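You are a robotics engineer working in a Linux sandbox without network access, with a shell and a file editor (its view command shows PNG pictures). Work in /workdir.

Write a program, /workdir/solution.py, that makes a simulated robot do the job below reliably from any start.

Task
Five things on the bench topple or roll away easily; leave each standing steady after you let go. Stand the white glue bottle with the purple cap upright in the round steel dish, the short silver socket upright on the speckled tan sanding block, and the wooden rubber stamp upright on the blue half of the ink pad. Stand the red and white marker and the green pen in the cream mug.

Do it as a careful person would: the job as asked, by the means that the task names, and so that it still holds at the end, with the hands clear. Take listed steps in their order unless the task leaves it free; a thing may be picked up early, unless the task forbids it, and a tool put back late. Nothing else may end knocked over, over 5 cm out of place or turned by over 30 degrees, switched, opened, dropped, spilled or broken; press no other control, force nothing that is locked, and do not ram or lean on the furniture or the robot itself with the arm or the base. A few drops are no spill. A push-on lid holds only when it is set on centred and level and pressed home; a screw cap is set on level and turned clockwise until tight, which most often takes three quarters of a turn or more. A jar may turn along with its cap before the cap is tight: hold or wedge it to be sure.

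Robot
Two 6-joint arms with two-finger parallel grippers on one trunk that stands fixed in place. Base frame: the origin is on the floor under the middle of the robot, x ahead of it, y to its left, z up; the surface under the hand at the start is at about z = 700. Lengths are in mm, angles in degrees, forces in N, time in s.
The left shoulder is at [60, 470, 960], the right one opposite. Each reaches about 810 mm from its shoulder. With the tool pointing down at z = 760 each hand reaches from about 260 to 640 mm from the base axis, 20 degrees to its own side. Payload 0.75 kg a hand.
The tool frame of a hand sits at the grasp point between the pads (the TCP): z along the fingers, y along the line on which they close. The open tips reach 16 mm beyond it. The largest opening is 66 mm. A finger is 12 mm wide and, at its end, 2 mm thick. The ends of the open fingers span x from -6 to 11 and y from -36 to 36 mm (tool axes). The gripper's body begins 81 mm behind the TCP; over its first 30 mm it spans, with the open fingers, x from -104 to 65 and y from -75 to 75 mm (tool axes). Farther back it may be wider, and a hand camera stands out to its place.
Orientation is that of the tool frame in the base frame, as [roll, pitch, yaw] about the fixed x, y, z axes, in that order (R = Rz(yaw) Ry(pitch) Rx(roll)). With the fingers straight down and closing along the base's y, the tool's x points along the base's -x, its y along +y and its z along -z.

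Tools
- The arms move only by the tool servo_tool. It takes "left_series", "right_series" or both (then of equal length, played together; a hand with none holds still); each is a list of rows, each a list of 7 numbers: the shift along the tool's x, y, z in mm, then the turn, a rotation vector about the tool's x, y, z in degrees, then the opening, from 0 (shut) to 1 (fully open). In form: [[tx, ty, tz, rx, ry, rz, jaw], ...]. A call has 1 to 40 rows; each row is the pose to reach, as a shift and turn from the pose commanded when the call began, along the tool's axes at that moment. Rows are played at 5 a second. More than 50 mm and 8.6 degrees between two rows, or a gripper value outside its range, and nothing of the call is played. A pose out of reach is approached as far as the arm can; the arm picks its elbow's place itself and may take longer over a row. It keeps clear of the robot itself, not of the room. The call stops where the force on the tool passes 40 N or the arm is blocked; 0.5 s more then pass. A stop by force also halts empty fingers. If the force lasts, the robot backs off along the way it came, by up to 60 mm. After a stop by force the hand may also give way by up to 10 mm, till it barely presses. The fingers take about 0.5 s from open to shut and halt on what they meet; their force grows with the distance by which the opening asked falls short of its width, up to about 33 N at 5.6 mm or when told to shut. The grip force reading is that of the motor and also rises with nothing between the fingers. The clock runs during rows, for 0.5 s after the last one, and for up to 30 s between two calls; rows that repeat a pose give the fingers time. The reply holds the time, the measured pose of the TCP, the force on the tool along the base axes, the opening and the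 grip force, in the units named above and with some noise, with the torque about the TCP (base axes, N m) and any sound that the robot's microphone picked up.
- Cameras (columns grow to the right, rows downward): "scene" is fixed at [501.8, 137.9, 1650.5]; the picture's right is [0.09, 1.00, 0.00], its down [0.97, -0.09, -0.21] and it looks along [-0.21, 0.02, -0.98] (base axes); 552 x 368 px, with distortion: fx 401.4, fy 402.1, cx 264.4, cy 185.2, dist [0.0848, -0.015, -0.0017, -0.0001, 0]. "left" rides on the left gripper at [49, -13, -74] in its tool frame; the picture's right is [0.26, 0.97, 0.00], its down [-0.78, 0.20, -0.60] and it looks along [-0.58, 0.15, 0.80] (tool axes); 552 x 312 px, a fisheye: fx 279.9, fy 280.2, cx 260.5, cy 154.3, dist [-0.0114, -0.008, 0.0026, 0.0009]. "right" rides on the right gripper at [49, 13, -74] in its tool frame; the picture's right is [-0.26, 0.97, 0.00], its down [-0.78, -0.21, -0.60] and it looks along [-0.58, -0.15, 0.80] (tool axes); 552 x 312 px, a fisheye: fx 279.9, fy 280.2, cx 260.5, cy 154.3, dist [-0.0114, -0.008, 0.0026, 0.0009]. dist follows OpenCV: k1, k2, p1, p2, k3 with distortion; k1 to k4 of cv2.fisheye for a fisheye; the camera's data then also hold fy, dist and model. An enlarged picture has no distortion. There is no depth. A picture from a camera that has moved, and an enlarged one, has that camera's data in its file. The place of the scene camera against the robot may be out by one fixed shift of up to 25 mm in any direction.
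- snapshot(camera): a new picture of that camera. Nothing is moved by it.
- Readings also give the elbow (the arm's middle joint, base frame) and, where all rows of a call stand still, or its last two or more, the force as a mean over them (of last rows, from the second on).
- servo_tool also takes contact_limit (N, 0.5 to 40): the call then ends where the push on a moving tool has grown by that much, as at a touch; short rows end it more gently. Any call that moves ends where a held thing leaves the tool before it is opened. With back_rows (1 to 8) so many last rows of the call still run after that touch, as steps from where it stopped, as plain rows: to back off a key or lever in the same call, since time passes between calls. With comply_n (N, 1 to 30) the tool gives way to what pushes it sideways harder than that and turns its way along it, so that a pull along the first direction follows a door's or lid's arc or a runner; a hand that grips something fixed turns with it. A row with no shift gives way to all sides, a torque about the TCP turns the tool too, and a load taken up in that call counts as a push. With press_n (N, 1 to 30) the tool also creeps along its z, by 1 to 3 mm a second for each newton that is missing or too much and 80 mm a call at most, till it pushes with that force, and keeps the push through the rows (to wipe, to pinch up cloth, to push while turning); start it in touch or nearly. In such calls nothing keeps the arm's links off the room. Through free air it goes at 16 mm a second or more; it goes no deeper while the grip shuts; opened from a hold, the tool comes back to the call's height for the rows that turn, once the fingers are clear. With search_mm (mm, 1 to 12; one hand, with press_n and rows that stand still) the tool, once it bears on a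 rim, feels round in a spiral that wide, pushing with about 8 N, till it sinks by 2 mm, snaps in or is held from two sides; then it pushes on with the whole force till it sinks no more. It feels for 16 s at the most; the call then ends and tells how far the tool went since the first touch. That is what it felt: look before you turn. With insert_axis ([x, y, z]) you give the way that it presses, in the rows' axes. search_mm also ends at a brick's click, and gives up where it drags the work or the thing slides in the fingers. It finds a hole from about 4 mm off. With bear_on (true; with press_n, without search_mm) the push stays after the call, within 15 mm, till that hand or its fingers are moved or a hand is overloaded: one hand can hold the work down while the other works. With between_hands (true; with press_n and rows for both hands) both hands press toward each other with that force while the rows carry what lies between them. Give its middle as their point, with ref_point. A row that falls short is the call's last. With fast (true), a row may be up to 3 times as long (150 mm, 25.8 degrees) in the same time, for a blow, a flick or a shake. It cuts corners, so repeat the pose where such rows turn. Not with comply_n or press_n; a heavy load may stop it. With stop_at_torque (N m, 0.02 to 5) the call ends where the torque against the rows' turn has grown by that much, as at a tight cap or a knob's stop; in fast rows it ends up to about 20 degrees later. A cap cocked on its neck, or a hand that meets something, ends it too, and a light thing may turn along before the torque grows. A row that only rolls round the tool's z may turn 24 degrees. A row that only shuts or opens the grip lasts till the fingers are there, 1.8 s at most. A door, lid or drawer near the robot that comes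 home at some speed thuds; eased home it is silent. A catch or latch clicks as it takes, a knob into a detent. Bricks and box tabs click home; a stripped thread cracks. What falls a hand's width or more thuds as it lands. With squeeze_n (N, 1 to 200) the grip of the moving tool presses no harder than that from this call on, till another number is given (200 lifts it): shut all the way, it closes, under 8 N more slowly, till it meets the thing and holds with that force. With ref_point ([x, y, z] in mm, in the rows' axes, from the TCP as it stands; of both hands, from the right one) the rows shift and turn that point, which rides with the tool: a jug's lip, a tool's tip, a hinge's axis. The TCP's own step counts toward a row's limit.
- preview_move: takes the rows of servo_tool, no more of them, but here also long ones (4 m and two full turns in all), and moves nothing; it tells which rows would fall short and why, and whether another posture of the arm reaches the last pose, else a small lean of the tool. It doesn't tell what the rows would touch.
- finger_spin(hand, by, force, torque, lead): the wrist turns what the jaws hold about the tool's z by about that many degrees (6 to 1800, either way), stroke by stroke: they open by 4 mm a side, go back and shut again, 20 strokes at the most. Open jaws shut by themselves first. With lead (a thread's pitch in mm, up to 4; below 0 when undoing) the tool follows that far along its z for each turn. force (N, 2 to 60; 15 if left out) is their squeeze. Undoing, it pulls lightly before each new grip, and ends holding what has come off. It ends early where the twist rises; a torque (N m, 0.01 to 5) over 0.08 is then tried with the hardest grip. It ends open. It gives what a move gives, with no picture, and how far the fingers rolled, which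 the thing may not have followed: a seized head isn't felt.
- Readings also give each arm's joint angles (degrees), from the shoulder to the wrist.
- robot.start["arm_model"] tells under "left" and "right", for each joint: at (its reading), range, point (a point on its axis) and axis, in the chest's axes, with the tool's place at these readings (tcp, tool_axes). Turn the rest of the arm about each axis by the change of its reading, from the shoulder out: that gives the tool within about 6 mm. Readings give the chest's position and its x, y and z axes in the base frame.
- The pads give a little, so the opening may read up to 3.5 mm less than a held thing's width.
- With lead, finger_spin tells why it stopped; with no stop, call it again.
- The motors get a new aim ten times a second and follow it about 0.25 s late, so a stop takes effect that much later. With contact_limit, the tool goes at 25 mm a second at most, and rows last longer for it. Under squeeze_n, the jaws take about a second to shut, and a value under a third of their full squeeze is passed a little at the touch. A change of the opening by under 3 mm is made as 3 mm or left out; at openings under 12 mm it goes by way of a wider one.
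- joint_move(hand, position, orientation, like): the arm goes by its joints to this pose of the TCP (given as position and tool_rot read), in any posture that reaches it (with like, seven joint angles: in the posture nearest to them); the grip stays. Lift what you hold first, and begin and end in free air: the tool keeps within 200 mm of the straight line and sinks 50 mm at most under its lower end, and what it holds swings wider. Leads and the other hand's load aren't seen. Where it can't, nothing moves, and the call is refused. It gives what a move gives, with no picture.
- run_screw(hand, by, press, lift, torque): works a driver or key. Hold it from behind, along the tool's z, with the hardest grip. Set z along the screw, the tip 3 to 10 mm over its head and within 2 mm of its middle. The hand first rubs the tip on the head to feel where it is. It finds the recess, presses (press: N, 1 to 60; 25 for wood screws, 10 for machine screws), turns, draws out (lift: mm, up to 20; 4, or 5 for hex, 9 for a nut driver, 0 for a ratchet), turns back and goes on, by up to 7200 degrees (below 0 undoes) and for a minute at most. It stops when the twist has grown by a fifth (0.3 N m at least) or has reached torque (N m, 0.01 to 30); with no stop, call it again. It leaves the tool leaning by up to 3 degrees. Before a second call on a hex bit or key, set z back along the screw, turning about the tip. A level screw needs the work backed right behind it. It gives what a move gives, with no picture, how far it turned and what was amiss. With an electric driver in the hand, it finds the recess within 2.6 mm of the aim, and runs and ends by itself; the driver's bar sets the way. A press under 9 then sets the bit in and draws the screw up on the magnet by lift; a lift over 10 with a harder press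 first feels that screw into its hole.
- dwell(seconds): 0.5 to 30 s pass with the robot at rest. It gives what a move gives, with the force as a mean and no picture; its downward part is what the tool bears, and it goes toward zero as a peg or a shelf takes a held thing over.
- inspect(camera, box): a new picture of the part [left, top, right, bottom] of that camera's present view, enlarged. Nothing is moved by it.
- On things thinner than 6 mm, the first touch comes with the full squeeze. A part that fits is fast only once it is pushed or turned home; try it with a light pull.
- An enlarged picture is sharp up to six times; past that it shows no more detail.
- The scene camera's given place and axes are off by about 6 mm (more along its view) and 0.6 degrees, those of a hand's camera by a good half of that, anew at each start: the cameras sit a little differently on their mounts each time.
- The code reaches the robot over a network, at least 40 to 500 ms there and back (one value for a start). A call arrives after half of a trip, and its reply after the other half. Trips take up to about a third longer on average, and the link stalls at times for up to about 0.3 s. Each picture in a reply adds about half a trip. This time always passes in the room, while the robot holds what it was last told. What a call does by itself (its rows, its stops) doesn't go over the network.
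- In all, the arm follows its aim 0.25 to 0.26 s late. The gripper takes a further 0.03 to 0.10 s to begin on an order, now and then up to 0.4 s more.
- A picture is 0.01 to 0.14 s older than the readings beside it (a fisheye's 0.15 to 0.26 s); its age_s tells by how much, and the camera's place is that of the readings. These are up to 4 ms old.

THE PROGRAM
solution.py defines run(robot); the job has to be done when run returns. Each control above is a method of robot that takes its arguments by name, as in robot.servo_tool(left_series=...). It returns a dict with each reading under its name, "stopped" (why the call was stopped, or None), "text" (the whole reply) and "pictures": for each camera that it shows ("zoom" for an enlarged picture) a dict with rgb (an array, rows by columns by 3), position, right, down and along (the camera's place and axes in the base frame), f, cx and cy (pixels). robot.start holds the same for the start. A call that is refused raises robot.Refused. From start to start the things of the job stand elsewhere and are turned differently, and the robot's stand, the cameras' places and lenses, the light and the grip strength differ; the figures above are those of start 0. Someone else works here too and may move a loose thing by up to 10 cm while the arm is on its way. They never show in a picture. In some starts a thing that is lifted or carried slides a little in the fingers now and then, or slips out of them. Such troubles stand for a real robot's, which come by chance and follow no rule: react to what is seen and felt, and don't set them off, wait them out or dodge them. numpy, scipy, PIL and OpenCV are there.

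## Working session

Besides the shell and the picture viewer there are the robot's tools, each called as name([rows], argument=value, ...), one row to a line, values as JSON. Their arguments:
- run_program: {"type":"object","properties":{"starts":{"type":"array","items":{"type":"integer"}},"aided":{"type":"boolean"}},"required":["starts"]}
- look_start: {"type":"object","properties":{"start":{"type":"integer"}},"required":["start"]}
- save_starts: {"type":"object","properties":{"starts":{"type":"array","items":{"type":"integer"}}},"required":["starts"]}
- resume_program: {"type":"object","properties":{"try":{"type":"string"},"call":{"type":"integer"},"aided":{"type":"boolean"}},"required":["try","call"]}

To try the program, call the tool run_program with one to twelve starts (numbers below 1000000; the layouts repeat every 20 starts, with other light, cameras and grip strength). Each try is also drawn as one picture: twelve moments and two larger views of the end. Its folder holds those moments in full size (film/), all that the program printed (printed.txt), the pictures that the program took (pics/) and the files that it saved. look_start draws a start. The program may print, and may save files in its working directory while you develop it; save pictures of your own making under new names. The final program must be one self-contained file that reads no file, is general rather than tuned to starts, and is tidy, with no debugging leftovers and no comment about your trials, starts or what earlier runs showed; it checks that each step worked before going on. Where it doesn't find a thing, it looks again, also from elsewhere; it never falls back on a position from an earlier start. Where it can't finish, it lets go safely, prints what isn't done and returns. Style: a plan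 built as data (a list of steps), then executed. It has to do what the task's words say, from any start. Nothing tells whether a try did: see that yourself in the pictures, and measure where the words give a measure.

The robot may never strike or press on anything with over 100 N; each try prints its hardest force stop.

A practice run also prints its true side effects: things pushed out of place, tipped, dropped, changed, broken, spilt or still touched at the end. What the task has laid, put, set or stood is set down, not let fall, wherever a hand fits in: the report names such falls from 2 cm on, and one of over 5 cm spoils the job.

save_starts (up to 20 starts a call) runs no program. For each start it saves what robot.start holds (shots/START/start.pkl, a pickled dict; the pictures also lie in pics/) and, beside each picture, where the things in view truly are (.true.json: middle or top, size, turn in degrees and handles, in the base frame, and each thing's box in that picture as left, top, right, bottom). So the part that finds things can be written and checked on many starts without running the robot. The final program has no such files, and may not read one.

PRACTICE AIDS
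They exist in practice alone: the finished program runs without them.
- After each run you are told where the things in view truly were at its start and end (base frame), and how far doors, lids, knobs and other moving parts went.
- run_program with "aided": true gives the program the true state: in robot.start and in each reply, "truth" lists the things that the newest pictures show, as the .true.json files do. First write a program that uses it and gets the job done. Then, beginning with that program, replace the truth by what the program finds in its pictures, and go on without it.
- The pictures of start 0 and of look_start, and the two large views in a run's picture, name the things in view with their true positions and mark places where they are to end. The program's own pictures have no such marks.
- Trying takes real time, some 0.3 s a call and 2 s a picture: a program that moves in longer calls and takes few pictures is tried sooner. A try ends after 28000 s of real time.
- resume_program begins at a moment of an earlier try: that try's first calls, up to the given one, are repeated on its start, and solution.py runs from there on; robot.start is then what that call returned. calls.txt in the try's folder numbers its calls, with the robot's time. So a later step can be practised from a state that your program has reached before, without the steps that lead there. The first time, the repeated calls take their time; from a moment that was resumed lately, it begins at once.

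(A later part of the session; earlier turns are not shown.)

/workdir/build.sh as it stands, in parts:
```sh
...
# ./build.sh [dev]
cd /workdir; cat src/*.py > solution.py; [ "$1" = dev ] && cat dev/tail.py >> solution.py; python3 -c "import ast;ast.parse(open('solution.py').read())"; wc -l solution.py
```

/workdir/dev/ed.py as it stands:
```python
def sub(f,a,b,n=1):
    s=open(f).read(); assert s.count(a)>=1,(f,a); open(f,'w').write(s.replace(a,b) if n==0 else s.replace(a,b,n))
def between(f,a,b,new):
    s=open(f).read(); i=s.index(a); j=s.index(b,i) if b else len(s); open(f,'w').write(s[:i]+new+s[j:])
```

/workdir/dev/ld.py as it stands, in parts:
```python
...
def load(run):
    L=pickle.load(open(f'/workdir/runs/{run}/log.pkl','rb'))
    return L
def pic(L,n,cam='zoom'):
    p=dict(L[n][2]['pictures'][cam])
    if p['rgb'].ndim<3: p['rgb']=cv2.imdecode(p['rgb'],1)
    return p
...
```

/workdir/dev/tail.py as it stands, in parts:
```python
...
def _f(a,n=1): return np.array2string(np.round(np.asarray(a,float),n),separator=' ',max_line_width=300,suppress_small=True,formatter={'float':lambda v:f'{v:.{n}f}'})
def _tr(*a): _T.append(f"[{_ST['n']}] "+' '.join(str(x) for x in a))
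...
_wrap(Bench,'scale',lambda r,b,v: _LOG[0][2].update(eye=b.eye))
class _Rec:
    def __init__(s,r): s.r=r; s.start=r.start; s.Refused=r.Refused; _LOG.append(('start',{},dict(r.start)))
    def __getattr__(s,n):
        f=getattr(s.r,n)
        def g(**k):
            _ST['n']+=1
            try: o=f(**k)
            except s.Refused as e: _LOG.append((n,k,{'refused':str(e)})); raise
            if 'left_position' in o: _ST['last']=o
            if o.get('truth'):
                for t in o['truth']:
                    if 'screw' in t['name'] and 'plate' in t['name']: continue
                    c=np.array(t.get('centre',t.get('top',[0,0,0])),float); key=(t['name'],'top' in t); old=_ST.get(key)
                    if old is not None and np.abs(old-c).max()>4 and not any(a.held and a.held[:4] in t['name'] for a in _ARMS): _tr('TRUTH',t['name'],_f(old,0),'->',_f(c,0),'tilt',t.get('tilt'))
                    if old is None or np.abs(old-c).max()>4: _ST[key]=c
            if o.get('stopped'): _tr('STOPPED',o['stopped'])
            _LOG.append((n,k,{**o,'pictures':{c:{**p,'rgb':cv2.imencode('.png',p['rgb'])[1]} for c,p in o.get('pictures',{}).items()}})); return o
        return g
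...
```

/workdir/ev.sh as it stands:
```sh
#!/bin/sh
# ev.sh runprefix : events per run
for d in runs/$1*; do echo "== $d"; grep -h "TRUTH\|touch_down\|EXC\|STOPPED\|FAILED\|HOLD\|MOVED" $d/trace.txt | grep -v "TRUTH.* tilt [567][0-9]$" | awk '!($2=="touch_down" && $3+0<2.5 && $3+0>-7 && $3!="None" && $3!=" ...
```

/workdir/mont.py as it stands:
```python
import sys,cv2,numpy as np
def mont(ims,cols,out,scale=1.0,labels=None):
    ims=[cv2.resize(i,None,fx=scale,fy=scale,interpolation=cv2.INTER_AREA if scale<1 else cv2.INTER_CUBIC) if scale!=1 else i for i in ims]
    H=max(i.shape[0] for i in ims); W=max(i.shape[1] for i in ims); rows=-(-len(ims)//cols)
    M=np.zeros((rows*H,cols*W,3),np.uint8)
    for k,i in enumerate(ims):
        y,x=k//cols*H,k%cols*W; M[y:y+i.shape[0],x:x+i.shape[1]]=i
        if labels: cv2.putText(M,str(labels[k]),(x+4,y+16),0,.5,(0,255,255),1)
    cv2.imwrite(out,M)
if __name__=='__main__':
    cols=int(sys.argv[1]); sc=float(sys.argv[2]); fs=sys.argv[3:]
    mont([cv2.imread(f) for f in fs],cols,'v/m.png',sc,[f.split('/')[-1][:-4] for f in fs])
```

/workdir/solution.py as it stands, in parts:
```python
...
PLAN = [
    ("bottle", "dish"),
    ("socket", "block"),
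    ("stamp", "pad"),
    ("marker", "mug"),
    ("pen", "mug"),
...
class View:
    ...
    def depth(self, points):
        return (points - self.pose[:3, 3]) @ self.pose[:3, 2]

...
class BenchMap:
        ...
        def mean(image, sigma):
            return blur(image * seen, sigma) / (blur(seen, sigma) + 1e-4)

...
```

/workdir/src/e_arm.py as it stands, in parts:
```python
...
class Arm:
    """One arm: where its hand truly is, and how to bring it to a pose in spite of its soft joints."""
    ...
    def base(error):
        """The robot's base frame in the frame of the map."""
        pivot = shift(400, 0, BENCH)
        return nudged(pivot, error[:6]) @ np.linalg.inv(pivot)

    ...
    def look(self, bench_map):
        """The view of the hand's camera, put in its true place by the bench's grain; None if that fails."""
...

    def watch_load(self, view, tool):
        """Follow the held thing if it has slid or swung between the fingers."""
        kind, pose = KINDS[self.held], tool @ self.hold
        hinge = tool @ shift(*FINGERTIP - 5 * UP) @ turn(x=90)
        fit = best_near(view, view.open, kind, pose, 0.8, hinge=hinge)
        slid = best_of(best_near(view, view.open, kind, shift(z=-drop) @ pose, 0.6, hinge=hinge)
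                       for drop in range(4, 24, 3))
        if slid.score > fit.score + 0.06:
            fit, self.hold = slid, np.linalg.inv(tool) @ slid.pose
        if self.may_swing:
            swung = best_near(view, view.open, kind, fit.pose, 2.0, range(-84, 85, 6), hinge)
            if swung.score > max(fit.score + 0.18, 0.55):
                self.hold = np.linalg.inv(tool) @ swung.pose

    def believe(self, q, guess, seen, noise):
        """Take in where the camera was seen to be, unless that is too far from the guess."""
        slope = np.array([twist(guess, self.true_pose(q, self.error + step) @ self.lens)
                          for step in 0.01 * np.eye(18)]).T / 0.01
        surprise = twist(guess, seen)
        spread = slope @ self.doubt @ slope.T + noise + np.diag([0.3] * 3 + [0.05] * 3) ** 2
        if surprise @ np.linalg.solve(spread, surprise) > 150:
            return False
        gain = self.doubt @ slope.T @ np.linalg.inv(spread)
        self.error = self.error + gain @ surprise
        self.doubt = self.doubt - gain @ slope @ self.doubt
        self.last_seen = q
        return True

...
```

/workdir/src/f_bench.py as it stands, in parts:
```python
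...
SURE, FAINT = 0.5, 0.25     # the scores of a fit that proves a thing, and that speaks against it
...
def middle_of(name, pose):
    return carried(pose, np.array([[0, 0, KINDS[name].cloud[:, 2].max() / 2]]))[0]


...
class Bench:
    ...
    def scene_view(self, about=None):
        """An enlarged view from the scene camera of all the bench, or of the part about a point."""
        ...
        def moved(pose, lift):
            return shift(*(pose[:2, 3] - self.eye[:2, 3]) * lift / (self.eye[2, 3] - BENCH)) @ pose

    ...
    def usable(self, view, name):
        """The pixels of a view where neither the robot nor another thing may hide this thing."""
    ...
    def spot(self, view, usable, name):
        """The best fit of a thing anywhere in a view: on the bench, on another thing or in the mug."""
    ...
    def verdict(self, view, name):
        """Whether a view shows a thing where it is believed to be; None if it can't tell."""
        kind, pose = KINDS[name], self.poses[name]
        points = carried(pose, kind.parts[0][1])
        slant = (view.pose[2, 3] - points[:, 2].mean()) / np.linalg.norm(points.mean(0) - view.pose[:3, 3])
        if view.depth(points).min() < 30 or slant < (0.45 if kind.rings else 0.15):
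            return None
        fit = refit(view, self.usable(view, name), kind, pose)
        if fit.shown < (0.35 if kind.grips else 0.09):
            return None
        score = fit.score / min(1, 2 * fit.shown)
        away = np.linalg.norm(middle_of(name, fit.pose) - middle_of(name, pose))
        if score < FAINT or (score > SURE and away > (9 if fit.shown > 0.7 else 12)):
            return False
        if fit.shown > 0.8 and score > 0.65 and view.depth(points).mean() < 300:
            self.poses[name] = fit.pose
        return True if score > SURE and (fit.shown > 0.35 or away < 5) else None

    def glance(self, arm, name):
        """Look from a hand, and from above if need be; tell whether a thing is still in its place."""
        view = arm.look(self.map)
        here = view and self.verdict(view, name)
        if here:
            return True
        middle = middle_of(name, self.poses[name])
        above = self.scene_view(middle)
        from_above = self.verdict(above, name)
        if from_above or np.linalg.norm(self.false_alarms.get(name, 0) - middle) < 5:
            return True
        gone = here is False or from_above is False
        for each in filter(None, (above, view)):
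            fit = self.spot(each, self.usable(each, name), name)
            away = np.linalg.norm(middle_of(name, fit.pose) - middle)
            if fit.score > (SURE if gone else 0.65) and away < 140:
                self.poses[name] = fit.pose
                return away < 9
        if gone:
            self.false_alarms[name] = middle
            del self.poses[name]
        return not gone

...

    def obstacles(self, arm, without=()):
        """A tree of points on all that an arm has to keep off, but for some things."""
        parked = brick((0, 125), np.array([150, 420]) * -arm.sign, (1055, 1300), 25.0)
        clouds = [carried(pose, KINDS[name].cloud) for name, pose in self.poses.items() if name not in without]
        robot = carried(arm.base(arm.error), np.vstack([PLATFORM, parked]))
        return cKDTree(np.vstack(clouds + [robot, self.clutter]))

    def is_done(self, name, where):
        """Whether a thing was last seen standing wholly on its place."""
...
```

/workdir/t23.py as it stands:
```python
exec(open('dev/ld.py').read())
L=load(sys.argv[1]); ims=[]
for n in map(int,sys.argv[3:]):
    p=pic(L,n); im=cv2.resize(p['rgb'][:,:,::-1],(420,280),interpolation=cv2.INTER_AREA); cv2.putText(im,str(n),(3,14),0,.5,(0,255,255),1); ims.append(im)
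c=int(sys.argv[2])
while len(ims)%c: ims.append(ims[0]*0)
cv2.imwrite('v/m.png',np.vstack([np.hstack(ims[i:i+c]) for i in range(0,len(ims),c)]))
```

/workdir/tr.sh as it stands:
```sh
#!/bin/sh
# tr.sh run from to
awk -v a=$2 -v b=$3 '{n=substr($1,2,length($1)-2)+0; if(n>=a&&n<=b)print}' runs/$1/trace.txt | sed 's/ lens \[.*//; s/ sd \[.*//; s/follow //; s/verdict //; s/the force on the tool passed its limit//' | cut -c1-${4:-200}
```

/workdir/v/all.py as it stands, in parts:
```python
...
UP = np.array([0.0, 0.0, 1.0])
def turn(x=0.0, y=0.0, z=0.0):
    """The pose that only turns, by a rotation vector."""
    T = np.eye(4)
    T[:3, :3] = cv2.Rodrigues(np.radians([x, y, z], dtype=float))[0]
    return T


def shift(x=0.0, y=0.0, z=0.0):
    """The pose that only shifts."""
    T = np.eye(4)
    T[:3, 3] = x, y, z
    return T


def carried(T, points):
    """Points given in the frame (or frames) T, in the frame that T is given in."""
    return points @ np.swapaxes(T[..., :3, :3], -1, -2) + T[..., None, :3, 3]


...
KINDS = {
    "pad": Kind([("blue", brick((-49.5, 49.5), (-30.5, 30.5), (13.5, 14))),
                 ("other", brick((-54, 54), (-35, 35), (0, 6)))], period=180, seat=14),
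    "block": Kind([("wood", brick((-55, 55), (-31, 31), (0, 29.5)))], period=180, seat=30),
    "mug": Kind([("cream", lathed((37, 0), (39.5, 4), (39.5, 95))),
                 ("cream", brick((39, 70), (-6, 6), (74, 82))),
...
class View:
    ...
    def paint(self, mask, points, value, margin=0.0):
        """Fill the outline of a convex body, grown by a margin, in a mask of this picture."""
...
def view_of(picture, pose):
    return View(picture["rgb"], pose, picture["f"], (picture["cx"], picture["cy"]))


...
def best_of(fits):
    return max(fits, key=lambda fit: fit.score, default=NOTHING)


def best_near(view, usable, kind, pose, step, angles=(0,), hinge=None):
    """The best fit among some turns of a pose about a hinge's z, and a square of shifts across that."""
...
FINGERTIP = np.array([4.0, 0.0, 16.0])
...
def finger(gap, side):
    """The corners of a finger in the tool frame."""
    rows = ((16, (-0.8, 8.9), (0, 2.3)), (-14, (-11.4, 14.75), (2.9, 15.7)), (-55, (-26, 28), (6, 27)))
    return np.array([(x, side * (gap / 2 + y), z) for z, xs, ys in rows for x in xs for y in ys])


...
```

```bash
cd /workdir && ./tr.sh 009_start9 38 49 150 | grep -v believe; echo; ./tr.sh 009_start10 58 92 150 | grep -v "believe\|scene None\|scene True"; echo;  ./tr.sh 009_start10 186 204 220 | grep -v "believe\|scene None\|scene True"; python3 t23.py 009_start10 3 61 64 84 87 190 276
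```

```text
[46] felt [-0.0 -3.2 -0.8] z 859.9
[47] touch_down -0.3 after [4.3 4.1 -0.1]
[48] TRUTH glue bottle [549 -237 806] -> [550 -236 801] tilt 0
[48] set_fingers 51 -> 51.0
[49] r p12 touch at [532 -250 951] miss [1.1 -0.9 2.7] dq [-0.12 -0.05 -0.41 -0.05 0.37 0.01] h [1 -1 -1 0 1 0] gap 51.0 F [4 2 -7]

[58] r p40 at [380 -183 809] miss [0.1 1.1 1.7] dq [0.25 -0.27 -0.00 -0.27 -0.11 0.22] h [-1 1 -1 1 -1 -1] gap 47.9 F [-8 -5 4]
[59] socket hand True score 0.85 shown 1.00 d [0.1 -0.1 0.0]
[60] r p12 at [362 -180 770] miss [-2.0 -0.1 -0.8] dq [0.15 0.07 0.12 -0.05 0.13 0.01] h [1 1 1 1 -1 -1] gap 47.9 F [3 0 5]
[61] socket hand True score 0.69 shown 1.00 d [-0.1 -0.2 0.0]
[63] r p12 at [353 -177 745] miss [-0.3 0.1 -0.3] dq [-0.00 0.01 0.08 0.12 -0.10 -0.22] h [1 1 1 1 -1 -1] gap 47.9 F [3 2 6]
[64] socket hand False score 0.10 shown 1.00 d [0.0 0.0 0.0]
[65] spot socket 0.22 1.00 [198 -219 714] z1.00
[65] spot socket 0.38 1.00 [360 -181 714] z1.00
[66] TRUTH marker pen [244 -184 709] -> [284 -249 709] tilt 0
[66] set_fingers 66.0 -> 65.8
[67] r p40 at [353 -177 776] miss [1.2 -0.4 1.9] dq [0.03 -0.22 -0.18 -0.47 0.24 0.56] h [1 -1 1 -1 1 1] gap 65.8 F [11 7 -9]
[69] r p40 at [51 -269 1082] miss [-0.7 0.6 -0.6] dq [-0.12 0.25 -0.04 0.30 -0.00 -0.38] h [1 -1 1 -1 1 1] gap 65.8 F [1 10 5]
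[76] spot marker 0.75 1.00 [292 -239 709] z0.00
[76] survey pad[361 123 707] block[555 -138 715] mug[441 -66 748] dish[506 -278 721] stamp[507 48 738] marker[292 -239 709] pen[263 -90 705] bottle[51
[76] plan_move socket->block right cost 0.4 tilt 24>24 q [33 39 107 34 45 -129] [33 48 79 -3 30 3]
[77] set_fingers 48 -> 47.9
[79] r p40 at [371 -200 807] miss [0.4 -0.2 -0.7] dq [-0.02 0.22 -0.25 -0.17 0.21 0.27] h [-1 1 -1 1 -1 -1] gap 47.9 F [-11 -6 5]
[80] socket hand True score 0.60 shown 1.00 d [-0.2 -0.4 0.0]
[81] r p12 at [358 -189 770] miss [-1.2 -0.1 -0.9] dq [0.01 0.03 0.24 0.30 -0.17 -0.42] h [1 1 1 1 -1 -1] gap 47.9 F [3 1 4]
[82] socket hand True score 0.53 shown 1.00 d [-0.6 -0.1 0.0]
[84] r p12 at [351 -181 746] miss [-0.2 -0.5 0.6] dq [0.03 -0.30 0.39 0.01 -0.42 -0.29] h [1 1 -1 1 -1 -1] gap 47.9 F [-5 -5 6]
[85] socket hand True score 0.65 shown 1.00 d [-0.0 0.3 0.0]
[86] r p12 at [343 -174 725] miss [-1.2 0.1 0.2] dq [0.13 -0.11 0.18 -0.03 -0.06 0.46] h [1 1 -1 1 -1 -1] gap 47.9 F [-8 -7 7]
[87] socket hand False score 0.10 shown 1.00 d [0.0 0.0 0.0]
[89] set_fingers 15 -> 24.8
[90] set_fingers 0.0 -> 24.8
[91] r p12 touch at [344 -171 741] miss [0.1 1.2 1.6] dq [0.12 -0.22 -0.01 0.04 0.01 0.09] h [1 -1 1 -1 1 1] gap 24.8 F [9 6 -10]

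[186] touch_down 0.2 after [-1.2 -1.4 0.2]
[187] set_fingers 9 -> 18.5
[188] set_fingers 0.0 -> 18.5
[189] r p12 touch at [323 -261 732] miss [-0.2 0.5 -0.5] dq [0.04 0.11 -0.02 0.16 -0.04 -0.01] h [0 -1 1 -1 1 1] gap 18.5 F [9 4 -12]
[192] STOPPED stopped in row 6 (right hand): the held thing left the tool; the commanded pose is now the measured one
[192] felt [-0.1 3.4 -1.0] z 762.2
[192] EXC Setback('the marker slipped out of the fingers')
[193] set_fingers 20.0 -> 19.9
[195] r p40 at [55 -268 1081] miss [2.5 1.5 -2.8] dq [-1.90 0.49 0.21 1.09 -0.25 -2.19] h [1 -1 -1 -1 1 1] gap 19.9 F [1 4 -7]
[202] survey pad[361 123 707] block[556 -138 715] mug[441 -66 748] dish[506 -278 721] pen[263 -90 705] bottle[513 -277 802] socket[551 -141 744] stamp[361 122 752] marker[294 -242 709]
[202] plan_move marker->mug right cost 1.6 tilt 30>-42 q [21 38 115 33 50 -151] [58 43 82 -51 56 -78]
[203] set_fingers 38 -> 38.1Traceback (most recent call last):
  File "/workdir/t23.py", line 4, in <module>
    p=pic(L,n); im=cv2.resize(p['rgb'][:,:,::-1],(420,280),interpolation=cv2.INTER_AREA); cv2.putText(im,str(n),(3,14),0,.5,(0,255,255),1); ims.append(im)
  File "<string>", line 37, in pic
KeyError: 'zoom'
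```

View /workdir/v/m.png

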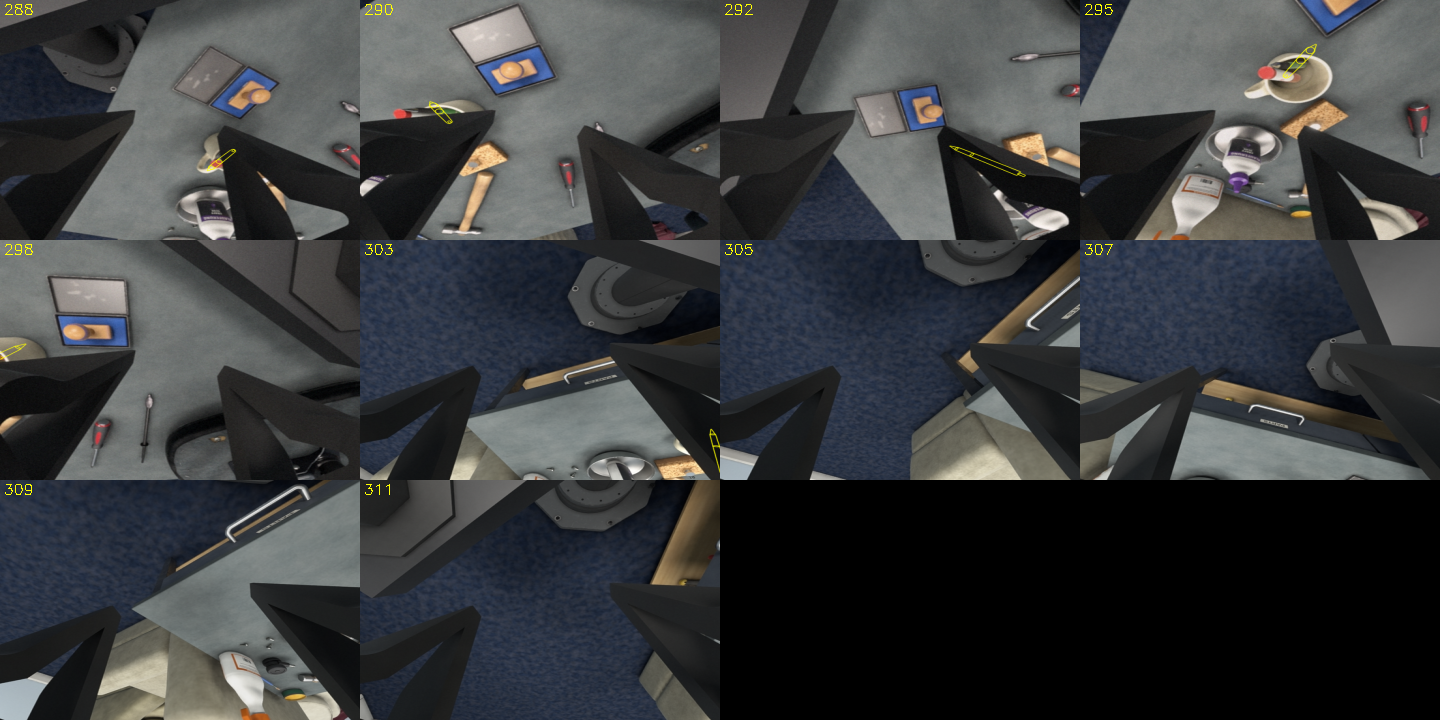

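```bash
cd /workdir && python3 t23.py 009_start10 3 59 64 85 87 190 276; ./tr.sh 009_start9 28 47 150 | grep -v "believe\|scene"
```

```text
[28] r p28 at [341 -289 890] miss [1.2 -0.1 -0.6] dq [-0.17 0.22 -0.12 0.12 -0.14 -0.23] h [-1 -1 -1 1 1 -1] gap 29.0 F [1 1 -12]
[29] r p28 at [547 -242 950] miss [0.6 2.6 -0.1] dq [0.21 0.25 -0.37 0.02 -0.03 0.00] h [-1 1 -1 1 1 -1] gap 29.0 F [-16 -6 -6]
[30] r p28 at [546 -244 917] miss [-0.3 0.9 -2.9] dq [0.08 0.14 0.33 0.05 -0.53 0.30] h [-1 1 1 1 -1 -1] gap 29.0 F [2 1 4]
[31] dish hand True score 0.54 shown 0.33 d [-0.4 -0.6 0.0]
[33] r p12 at [546 -245 910] miss [-0.2 -0.6 0.2] dq [-0.08 -0.13 0.17 0.08 -0.09 0.06] h [-1 1 1 1 -1 -1] gap 29.0 F [-3 -1 2]
[34] dish hand True score 0.55 shown 0.33 d [-0.4 -0.6 0.0]
[35] r p12 at [545 -243 888] miss [-1.2 1.4 1.9] dq [0.15 -0.20 -0.05 0.13 0.29 -0.08] h [1 1 1 1 -1 -1] gap 29.0 F [2 0 3]
[36] dish hand True score 0.57 shown 0.35 d [-0.5 -0.6 0.0]
[37] felt [0.0 -1.3 -0.0] z 885.1
[46] felt [-0.0 -3.2 -0.8] z 859.9
[47] touch_down -0.3 after [4.3 4.1 -0.1]
```

View /workdir/v/m.png

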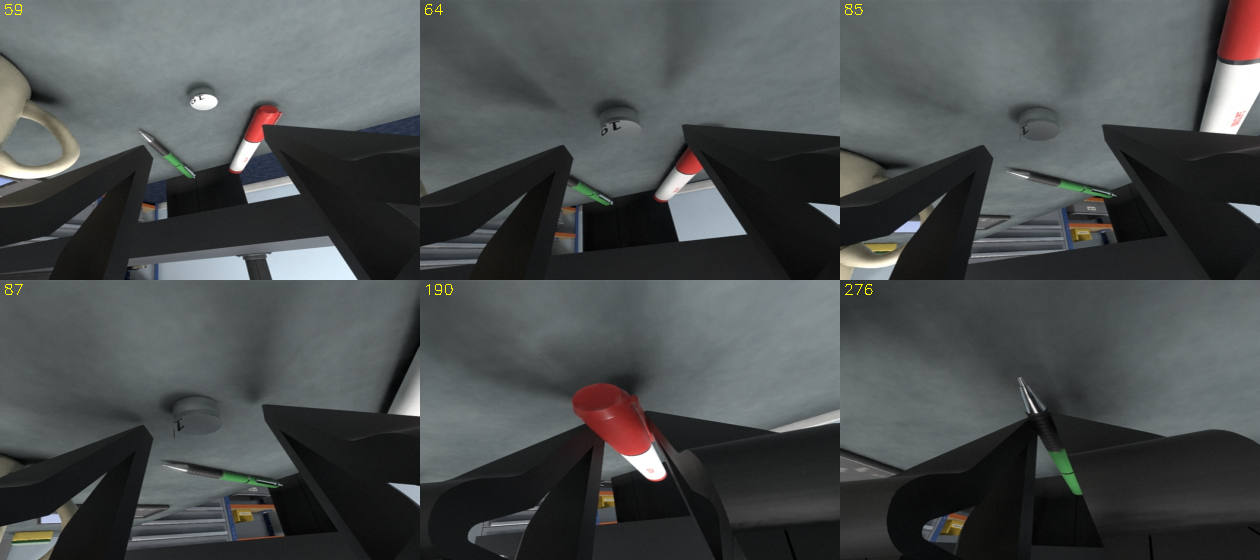

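```bash
cd /workdir && cat > t38.py <<'E'
exec(open('dev/ld.py').read())
import collections
G=collections.defaultdict(list)
for run in sys.argv[1:]:
    L=load(run); hold=None
    for n,(c,k,o) in enumerate(L):
        st=o.get('state')
        if st and not st['held']: hold=None
        if not st or not st['held'] or st['held']=='socket' or (st['held']=='pen' and run[-7:] in('start10','start11','start12')): continue
        m=st['held']; kind=KINDS[m]
        tool=st['pose']; v=view_of(pic(L,n),tool@st['lens'])
        for side in (-1,1): v.paint(v.open,carried(tool,finger(st['gap'],side)),0,2.0)
        pose=tool@st['hold']; hinge = tool @ shift(*FINGERTIP - 5 * UP) @ turn(x=90)
        fit=best_near(v,v.open,kind,pose,.8,hinge=hinge)
        sl=best_of(best_near(v,v.open,kind,shift(z=-d)@pose,.6,hinge=hinge) for d in range(4,24,3))
        sw=best_near(v,v.open,kind,pose,2.,[a for a in range(-84,85,6) if abs(a)>10],hinge)
        G[m].append((fit.score,sl.score-fit.score,sw.score-fit.score,sw.score,run[-7:]+':'+str(n)))
for m,g in G.items():
    print(m,len(g),'fit',np.percentile([x[0] for x in g],[0,10,50]),'slide',[(round(float(x[1]),2),x[4]) for x in sorted(g,key=lambda x:-x[1])[:4]],'swing',[(round(float(x[2]),2),round(float(x[3]),2),x[4]) for x in sorted(g,key=lambda x:-x[2])[:5]])
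E
python3 t38.py 007_start1 007_start2 007_start3 007_start4 008_start5 008_start7 008_start8 009_start9 009_start10 009_start11 009_start12 009_start13 009_start14
```

```text
bottle 45 fit [0.42 0.59 0.79] slide [(0.01, 'start14:34'), (0.0, 'start12:26'), (0.0, '_start1:34'), (0.0, 'start14:29')] swing [(0.38, 0.81, '_start4:35'), (0.37, 0.79, '_start4:33'), (0.36, 0.8, '_start4:29'), (0.16, 0.73, '_start8:30'), (0.14, 0.72, '_start8:33')]
stamp 39 fit [0.77 0.82 0.9 ] slide [(0.02, '_start5:162'), (0.01, '_start5:160'), (0.01, 'start14:149'), (0.0, 'start14:146')] swing [(-0.01, 0.76, '_start2:153'), (-0.03, 0.78, '_start2:151'), (-0.05, 0.77, 'start12:125'), (-0.05, 0.82, 'start11:138'), (-0.06, 0.79, 'start12:131')]
marker 46 fit [0.52 0.58 0.66] slide [(0.01, '_start1:189'), (-0.01, '_start1:193'), (-0.01, '_start9:188'), (-0.01, 'start13:179')] swing [(0.06, 0.65, '_start9:183'), (0.05, 0.66, '_start9:186'), (0.05, 0.68, '_start9:188'), (0.04, 0.73, '_start8:177'), (0.04, 0.56, 'start13:190')]
pen 40 fit [-0.01  0.05  0.39] slide [(0.05, '_start2:267'), (0.04, '_start2:246'), (0.04, '_start2:249'), (0.04, '_start2:265')] swing [(0.15, 0.14, '_start2:249'), (0.13, 0.12, '_start2:246'), (0.12, 0.45, 'start13:253'), (0.12, 0.43, '_start7:243'), (0.11, 0.44, '_start7:237')]
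```

```bash
cd /workdir && python3 - <<'E'
exec(open('dev/ed.py').read())
F='src/f_bench.py'; A='src/e_arm.py'; J='src/h_job.py'
between(A,'    def watch_load(','    def believe(','''    def watch_load(self, view, tool):
        """Follow the held thing if it has slid down or, taken lying, has swung between the fingers."""
        kind, pose = KINDS[self.held], tool @ self.hold
        hinge = tool @ shift(*FINGERTIP - 5 * UP) @ turn(x=90)
        fit = best_near(view, view.open, kind, pose, 1.0, hinge=hinge)
        if self.may_swing:
            other = best_near(view, view.open, kind, pose, 2.0, range(-84, 85, 6), hinge)
        else:
            other = best_of(best_near(view, view.open, kind, shift(z=-drop) @ pose, 0.6, hinge=hinge)
                            for drop in range(4, 24, 3))
        if other.score > max(fit.score + (0.18 if self.may_swing else 0.06), 0.55):
            self.hold = np.linalg.inv(tool) @ other.pose

''')
sub(F,'''        if score < FAINT or (score''','''        if name == "socket" and score < SURE and view.depth(points).mean() < 135:
            return None     # in the hand's shadow it takes on the grey of the bench
        if score < FAINT or (score''')
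between(F,'    def glance(','    def obstacles(','''    def trace(self, view, name, least):
        """Take a thing to be where a view shows it best, if that is close by; give how far it has moved."""
        fit = self.spot(view, self.usable(view, name), name)
        away = np.linalg.norm(middle_of(name, fit.pose) - middle_of(name, self.poses[name]))
        if fit.score < least or away > 140:
            return None
        self.poses[name] = fit.pose
        return away

    def glance(self, arm, name):
        """Look from a hand, and from above if need be; tell whether a thing is still in its place."""
        view = arm.look(self.map)
        here = view and self.verdict(view, name)
        if here:
            return True
        middle = middle_of(name, self.poses[name])
        above = self.scene_view(middle)
        from_above = self.verdict(above, name)
        if from_above or np.linalg.norm(self.false_alarms.get(name, 0) - middle) < 5:
            return True
        gone = here is False or from_above is False
        for each in filter(None, (above, view)):
            away = self.trace(each, name, SURE if gone else 0.65)
            if away is not None:
                return away < 9
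        if gone:
            self.false_alarms[name] = middle
            del self.poses[name]
        return not gone

    def review(self, point, but):
        """Look from above at the other things about a point; tell whether none is seen to have moved."""
        view = self.scene_view(point)
        doubtful = [name for name in self.poses
                    if name != but and not self.is_done(name, "mug") and self.verdict(view, name) is False]
        return max([self.trace(view, name, SURE) or 0 for name in doubtful], default=0) < 12

''')
T='dev/tail.py'
sub(T,"class _Rec:","""DROPS={}
_follow=Arm.follow; _play=Arm.play
def _play2(a,commands,openings):
    if a.held in DROPS and len(commands)>8 and np.linalg.norm((commands[-1]-commands[0])[:2,3])>60:
        k=int(len(commands)*DROPS.pop(a.held)); _tr('DROP',a.held,_f(middle_of(a.held,a.base(a.error)@commands[k]@a.hold),0))
        commands=commands[:k+5]; openings=list(openings[:k])+[60]*3+[0]*2; commands=commands+commands[-1:]*4; openings=(openings+[0]*9)[:len(commands)]
    _play(a,commands,openings)
Arm.play=_play2
class _Rec:""")
sub(T,"s.r=r; s.start=r.start; s.Refused=r.Refused; _LOG.append(('start',{},dict(r.start)))","""
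        s.r=r; s.start=dict(r.start); s.Refused=r.Refused
        if len(s.start.get('pictures',{}))<3:
            s.start=dict(r.dwell(seconds=0.5)); s.start['pictures']={c:r.snapshot(camera=c)['pictures'][c] for c in('scene','left','right')}
        _LOG.append(('start',{},dict(s.start)))""")
E
./build.sh dev; cat >> solution.py <<'E'
DROPS.update(bottle=0.3,socket=0.3,stamp=0.35)
TRIES_PER_STEP=1; PLAN=PLAN[:3]
E
```

```text
1686 solution.py
```

run_program(starts=[15,16,18,19], aided=true)

```text
start 15: the program ran to its end; ended at 190 s after 107 calls; force stops 0; side effects: stamp tipped; socket was dropped, not set down; stamp was dropped, not set down; rubber stamp was let fall 7 cm into its place; picture: runs/010_start15/film.png
truly, at the start (base frame, mm): glue bottle middle [279.0, -335.0, 787.0], turned 1.0 degrees; screw dish top [500.0, -240.0, 714.0], turned -90.0 degrees; 19 mm socket middle [388.0, -256.0, 714.0], turned -87.0 degrees; sanding block middle [550.0, -100.0, 715.0], turned -90.0 degrees; rubber stamp middle [547.0, 28.0, 739.0], turned 64.0 degrees; ink pad top [474.0, 175.0, 714.0], turned 118.0 degrees; marker pen middle [268.0, -150.0, 709.0], turned 138.0 degrees; mug middle [378.0, -7.0, 747.0], turned 105.0 degrees; pen middle [248.0, -3.0, 705.0], turned 54.0 degrees; ink pad middle [442.0, 158.0, 708.0], turned 118.0 degrees; spray bottle trigger middle [494.0, -466.0, 925.0], turned to -0.0 degrees (shut 0.0, open 20.0); steel parts dish middle [500.0, -240.0, 721.0], turned -90.0 degrees; spray bottle middle [530.0, -460.0, 835.0], turned 10.0 degrees; cross-head screwdriver middle [753.0, 6.0, 711.0], turned -22.0 degrees; parts drawer middle [367.0, -170.0, 591.0], slid to 0.0 (shut 0.0, open 330.0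)
truly, at the end (base frame, mm): glue bottle middle [281.0, -333.0, 787.0], turned 2.0 degrees; screw dish top [500.0, -240.0, 714.0], turned -90.0 degrees; 19 mm socket middle [357.0, -247.0, 714.0], turned -151.0 degrees; sanding block middle [550.0, -100.0, 715.0], turned -90.0 degrees; rubber stamp middle [443.0, 62.0, 716.0], turned 98.0 degrees; ink pad top [474.0, 175.0, 714.0], turned 117.0 degrees; marker pen middle [268.0, -150.0, 709.0], turned 138.0 degrees; mug middle [378.0, -7.0, 747.0], turned 105.0 degrees; pen middle [248.0, -3.0, 705.0], turned 54.0 degrees
truly, parts that move: spray bottle trigger turns from 0 (shut) to 20 (open) degrees: -0 at the start, -0 to -0 on the way, -0 at the end; parts drawer slides from 0 (shut) to 330 (open) mm: 0 at the start, 0 to 0 on the way, 0 at the end; spare castor wheel turns from 0 (shut) to 360 (open) degrees: -0 at the start, -0 to -0 on the way, -0 at the end; tool drawer slides from 0 (shut) to 330 (open) mm: 0 at the start, 0 to 0 on the way, 0 at the end
bottle to dish: the bottle slid in the fingers, and was set down again
socket to block: the socket slipped out of the fingers
stamp to pad: the stamp slipped out of the fingers
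not done: the bottle isn't standing on or in the dish
not done: the socket isn't standing on or in the block
not done: the stamp isn't standing on or in the pad
calls 107 time 189.7 real 314

start 16: the program ran to its end; ended at 197 s after 102 calls; force stops 0; side effects: wood glue tipped; socket was dropped, not set down; wood glue was dropped, not set down; glue bottle was let fall 15 cm into its place; rubber stamp was let fall 4 cm into its place; picture: runs/010_start16/film.png
truly, at the start (base frame, mm): glue bottle middle [323.0, -65.0, 787.0], turned 107.0 degrees; screw dish top [550.0, 10.0, 714.0], turned -90.0 degrees; 19 mm socket middle [399.0, 135.0, 714.0], turned -86.0 degrees; sanding block middle [600.0, 150.0, 715.0], turned -90.0 degrees; rubber stamp middle [607.0, 281.0, 739.0], turned -125.0 degrees; ink pad top [393.0, 367.0, 714.0], turned -126.0 degrees; marker pen middle [293.0, 58.0, 709.0], turned 69.0 degrees; mug middle [488.0, 170.0, 747.0], turned 0.0 degrees; pen middle [279.0, 319.0, 705.0], turned -84.0 degrees; ink pad middle [422.0, 346.0, 708.0], turned -126.0 degrees; steel parts dish middle [550.0, 10.0, 721.0], turned -90.0 degrees; spare plate screw middle [544.0, -92.0, 704.0], turned -70.0 degrees; spray bottle middle [580.0, -210.0, 835.0], turned 10.0 degrees; spare plate screw middle [528.0, -154.0, 704.0], turned 170.0 degrees; spare plate screw middle [574.0, -108.0, 704.0], turned 40.0 degrees; parts drawer middle [417.0, 80.0, 591.0], slid to 0.0 (shut 0.0, open 330.0)
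truly, at the end (base frame, mm): glue bottle middle [371.0, -77.0, 721.0], turned 114.0 degrees; screw dish top [550.0, 10.0, 714.0], turned -90.0 degrees; 19 mm socket middle [528.0, 130.0, 714.0], turned -104.0 degrees; sanding block middle [600.0, 150.0, 715.0], turned -90.0 degrees; rubber stamp middle [577.0, 294.0, 739.0], turned -102.0 degrees; ink pad top [393.0, 367.0, 714.0], turned -126.0 degrees; marker pen middle [293.0, 58.0, 709.0], turned 69.0 degrees; mug middle [488.0, 170.0, 747.0], turned 0.0 degrees; pen middle [279.0, 319.0, 705.0], turned -84.0 degrees
truly, parts that move: parts drawer slides from 0 (shut) to 330 (open) mm: 0 at the start, 0 to 0 on the way, 0 at the end; spare castor wheel turns from 0 (shut) to 360 (open) degrees: -0 at the start, -0 to -0 on the way, -0 at the end; spray bottle trigger turns from 0 (shut) to 20 (open) degrees: -0 at the start, -0 to -0 on the way, -0 at the end; tool drawer slides from 0 (shut) to 330 (open) mm: 0 at the start, 0 to 0 on the way, 0 at the end
bottle to dish: the bottle slipped out of the fingers
socket to block: the socket slipped out of the fingers
stamp to pad: the stamp slipped out of the fingers
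not done: the bottle isn't standing on or in the dish
not done: the socket isn't standing on or in the block
not done: the stamp isn't standing on or in the pad
calls 102 time 195.3 real 317

start 18: the program ran to its end; ended at 174 s after 98 calls; force stops 0; side effects: stamp was dropped, not set down; wood glue was dropped, not set down; glue bottle was let fall 8 cm into its place; rubber stamp was let fall 10 cm into its place; picture: runs/010_start18/film.png
truly, at the start (base frame, mm): glue bottle middle [340.0, -342.0, 787.0], turned 131.0 degrees; screw dish top [500.0, -240.0, 714.0], turned -90.0 degrees; 19 mm socket middle [372.0, -168.0, 714.0], turned -9.0 degrees; sanding block middle [550.0, -100.0, 715.0], turned -90.0 degrees; rubber stamp middle [482.0, -18.0, 739.0], turned 74.0 degrees; ink pad top [287.0, 182.0, 714.0], turned -103.0 degrees; marker pen middle [245.0, -203.0, 709.0], turned -142.0 degrees; mug middle [375.0, -75.0, 747.0], turned 100.0 degrees; pen middle [267.0, -74.0, 705.0], turned -118.0 degrees; spray bottle trigger middle [494.0, -466.0, 925.0], turned to -0.0 degrees (shut 0.0, open 20.0); ink pad middle [322.0, 174.0, 708.0], turned -103.0 degrees; spray bottle middle [530.0, -460.0, 835.0], turned 10.0 degrees; steel parts dish middle [500.0, -240.0, 721.0], turned -90.0 degrees; spare plate screw middle [494.0, -342.0, 704.0], turned -70.0 degrees; spare plate screw middle [478.0, -404.0, 704.0], turned 170.0 degrees; spare plate screw middle [524.0, -358.0, 704.0], turned 40.0 degrees
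truly, at the end (base frame, mm): glue bottle middle [383.0, -317.0, 787.0], turned 136.0 degrees; screw dish top [500.0, -240.0, 714.0], turned -90.0 degrees; 19 mm socket middle [372.0, -168.0, 714.0], turned -9.0 degrees; sanding block middle [550.0, -100.0, 715.0], turned -90.0 degrees; rubber stamp middle [433.0, 73.0, 739.0], turned 74.0 degrees; ink pad top [287.0, 182.0, 714.0], turned -103.0 degrees; marker pen middle [245.0, -203.0, 709.0], turned -142.0 degrees; mug middle [461.0, -95.0, 747.0], turned 104.0 degrees; pen middle [267.0, -74.0, 705.0], turned -118.0 degrees
truly, parts that move: spray bottle trigger turns from 0 (shut) to 20 (open) degrees: -0 at the start, -0 to -0 on the way, -0 at the end; parts drawer slides from 0 (shut) to 330 (open) mm: 0 at the start, 0 to 0 on the way, 0 at the end; spare castor wheel turns from 0 (shut) to 360 (open) degrees: -0 at the start, -0 to -0 on the way, -0 at the end; tool drawer slides from 0 (shut) to 330 (open) mm: 0 at the start, 0 to 0 on the way, 0 at the end
bottle to dish: the bottle slipped out of the fingers
socket to block: the socket isn't where it was
stamp to pad: the stamp slipped out of the fingers
not done: the bottle isn't standing on or in the dish
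not done: the socket isn't standing on or in the block
not done: the stamp isn't standing on or in the pad
calls 98 time 172.7 real 291

start 19: the program ran to its end; ended at 204 s after 107 calls; force stops 0; side effects: socket tipped; stamp tipped; stamp was dropped, not set down; socket was dropped, not set down; rubber stamp was let fall 7 cm into its place; picture: runs/010_start19/film.png
truly, at the start (base frame, mm): glue bottle middle [288.0, -280.0, 787.0], turned -22.0 degrees; screw dish top [550.0, -190.0, 714.0], turned -90.0 degrees; 19 mm socket middle [399.0, -90.0, 714.0], turned -57.0 degrees; sanding block middle [546.0, -27.0, 715.0], turned -114.0 degrees; rubber stamp middle [578.0, 101.0, 739.0], turned -79.0 degrees; ink pad top [389.0, 215.0, 714.0], turned -59.0 degrees; marker pen middle [376.0, -162.0, 709.0], turned -5.0 degrees; mug middle [409.0, 67.0, 747.0], turned 123.0 degrees; pen middle [260.0, 102.0, 705.0], turned 85.0 degrees; spray bottle trigger middle [544.0, -416.0, 925.0], turned to -0.0 degrees (shut 0.0, open 20.0); ink pad middle [420.0, 234.0, 708.0], turned -59.0 degrees; steel parts dish middle [550.0, -190.0, 721.0], turned -90.0 degrees; spray bottle middle [580.0, -410.0, 835.0], turned 10.0 degrees; spare plate screw middle [543.0, -292.0, 704.0], turned -70.0 degrees; spare plate screw middle [528.0, -354.0, 704.0], turned 170.0 degrees
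truly, at the end (base frame, mm): glue bottle middle [291.0, -279.0, 787.0], turned -24.0 degrees; screw dish top [550.0, -190.0, 714.0], turned -90.0 degrees; 19 mm socket middle [434.0, 4.0, 712.0], turned 121.0 degrees; sanding block middle [546.0, -27.0, 715.0], turned -114.0 degrees; rubber stamp middle [570.0, 285.0, 722.0], turned 65.0 degrees; ink pad top [389.0, 215.0, 714.0], turned -59.0 degrees; marker pen middle [376.0, -162.0, 709.0], turned -5.0 degrees; mug middle [409.0, 67.0, 747.0], turned 123.0 degrees; pen middle [260.0, 102.0, 705.0], turned 85.0 degrees
truly, parts that move: spray bottle trigger turns from 0 (shut) to 20 (open) degrees: -0 at the start, -0 to -0 on the way, -0 at the end; parts drawer slides from 0 (shut) to 330 (open) mm: 0 at the start, 0 to 0 on the way, 0 at the end; spare castor wheel turns from 0 (shut) to 360 (open) degrees: -0 at the start, -0 to -0 on the way, -0 at the end; tool drawer slides from 0 (shut) to 330 (open) mm: 0 at the start, 0 to 0 on the way, 0 at the end
bottle to dish: the bottle slid in the fingers, and was set down again
socket to block: the socket slipped out of the fingers
stamp to pad: the stamp slipped out of the fingers
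not done: the bottle isn't standing on or in the dish
not done: the socket isn't standing on or in the block
not done: the stamp isn't standing on or in the pad
calls 107 time 203.3 real 326
```

```bash
cd /workdir && ls && cat build.sh && wc -l src/*.py && ./ev.sh 010
```

```text
build.sh
chk.py
dev
ev.sh
mont.py
pics
runs
shots
solution.py
src
start0
t1.py
t10.py
t11.py
t12.py
t13.py
t14.py
t15.py
t16.py
t17.py
t18.py
t19.py
t2.py
t20.py
t21.py
t22.py
t23.py
t24.py
t25.py
t26.py
t27.py
t28.py
t29.py
t3.py
t30.py
t31.py
t32.py
t33.py
t34.py
t35.py
t36.py
t37.py
t38.py
t4.py
t5.py
t6.py
t7.py
t8.py
tab.py
tr.sh
v
#!/bin/sh
# ./build.sh [dev]
cd /workdir; cat src/*.py > solution.py; [ "$1" = dev ] && cat dev/tail.py >> solution.py; python3 -c "import ast;ast.parse(open('solution.py').read())"; wc -l solution.py
  104 src/a_base.py
   61 src/b_things.py
  229 src/c1_view.py
  138 src/c2_find.py
   68 src/d_kin.py
  302 src/e_arm.py
  269 src/f_bench.py
  215 src/g_plan.py
  223 src/h_job.py
 1609 total
== runs/010_start15
[26] HOLD bottle [-1.2 -0.7 -10.7] [-0.0 -0.0 -0.0];[62] follow EXC Setback('the socket slipped out of the fingers');[94] follow EXC Setback('the stamp slipped out of the fingers');

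== runs/010_start16
[29] follow EXC Setback('the bottle slipped out of the fingers');[52] look FAILED;[60] follow EXC Setback('the socket slipped out of the fingers');[90] follow EXC Setback('the stamp slipped out of the fingers');

== runs/010_start18
[29] follow EXC Setback('the bottle slipped out of the fingers');[42] TRUTH mug [375 -75 747] -> [467 -90 747] tilt 0;[83] TRUTH mug [467 -90 747] -> [461 -95 747] tilt 0;[85] follow EXC Setback('the stamp slipped out of the fingers');

== runs/010_start19
[27] HOLD bottle [-0.1 -0.6 -9.9] [0.0 -0.0 0.0];[63] follow EXC Setback('the socket slipped out of the fingers');[96] follow EXC Setback('the stamp slipped out of the fingers');
```

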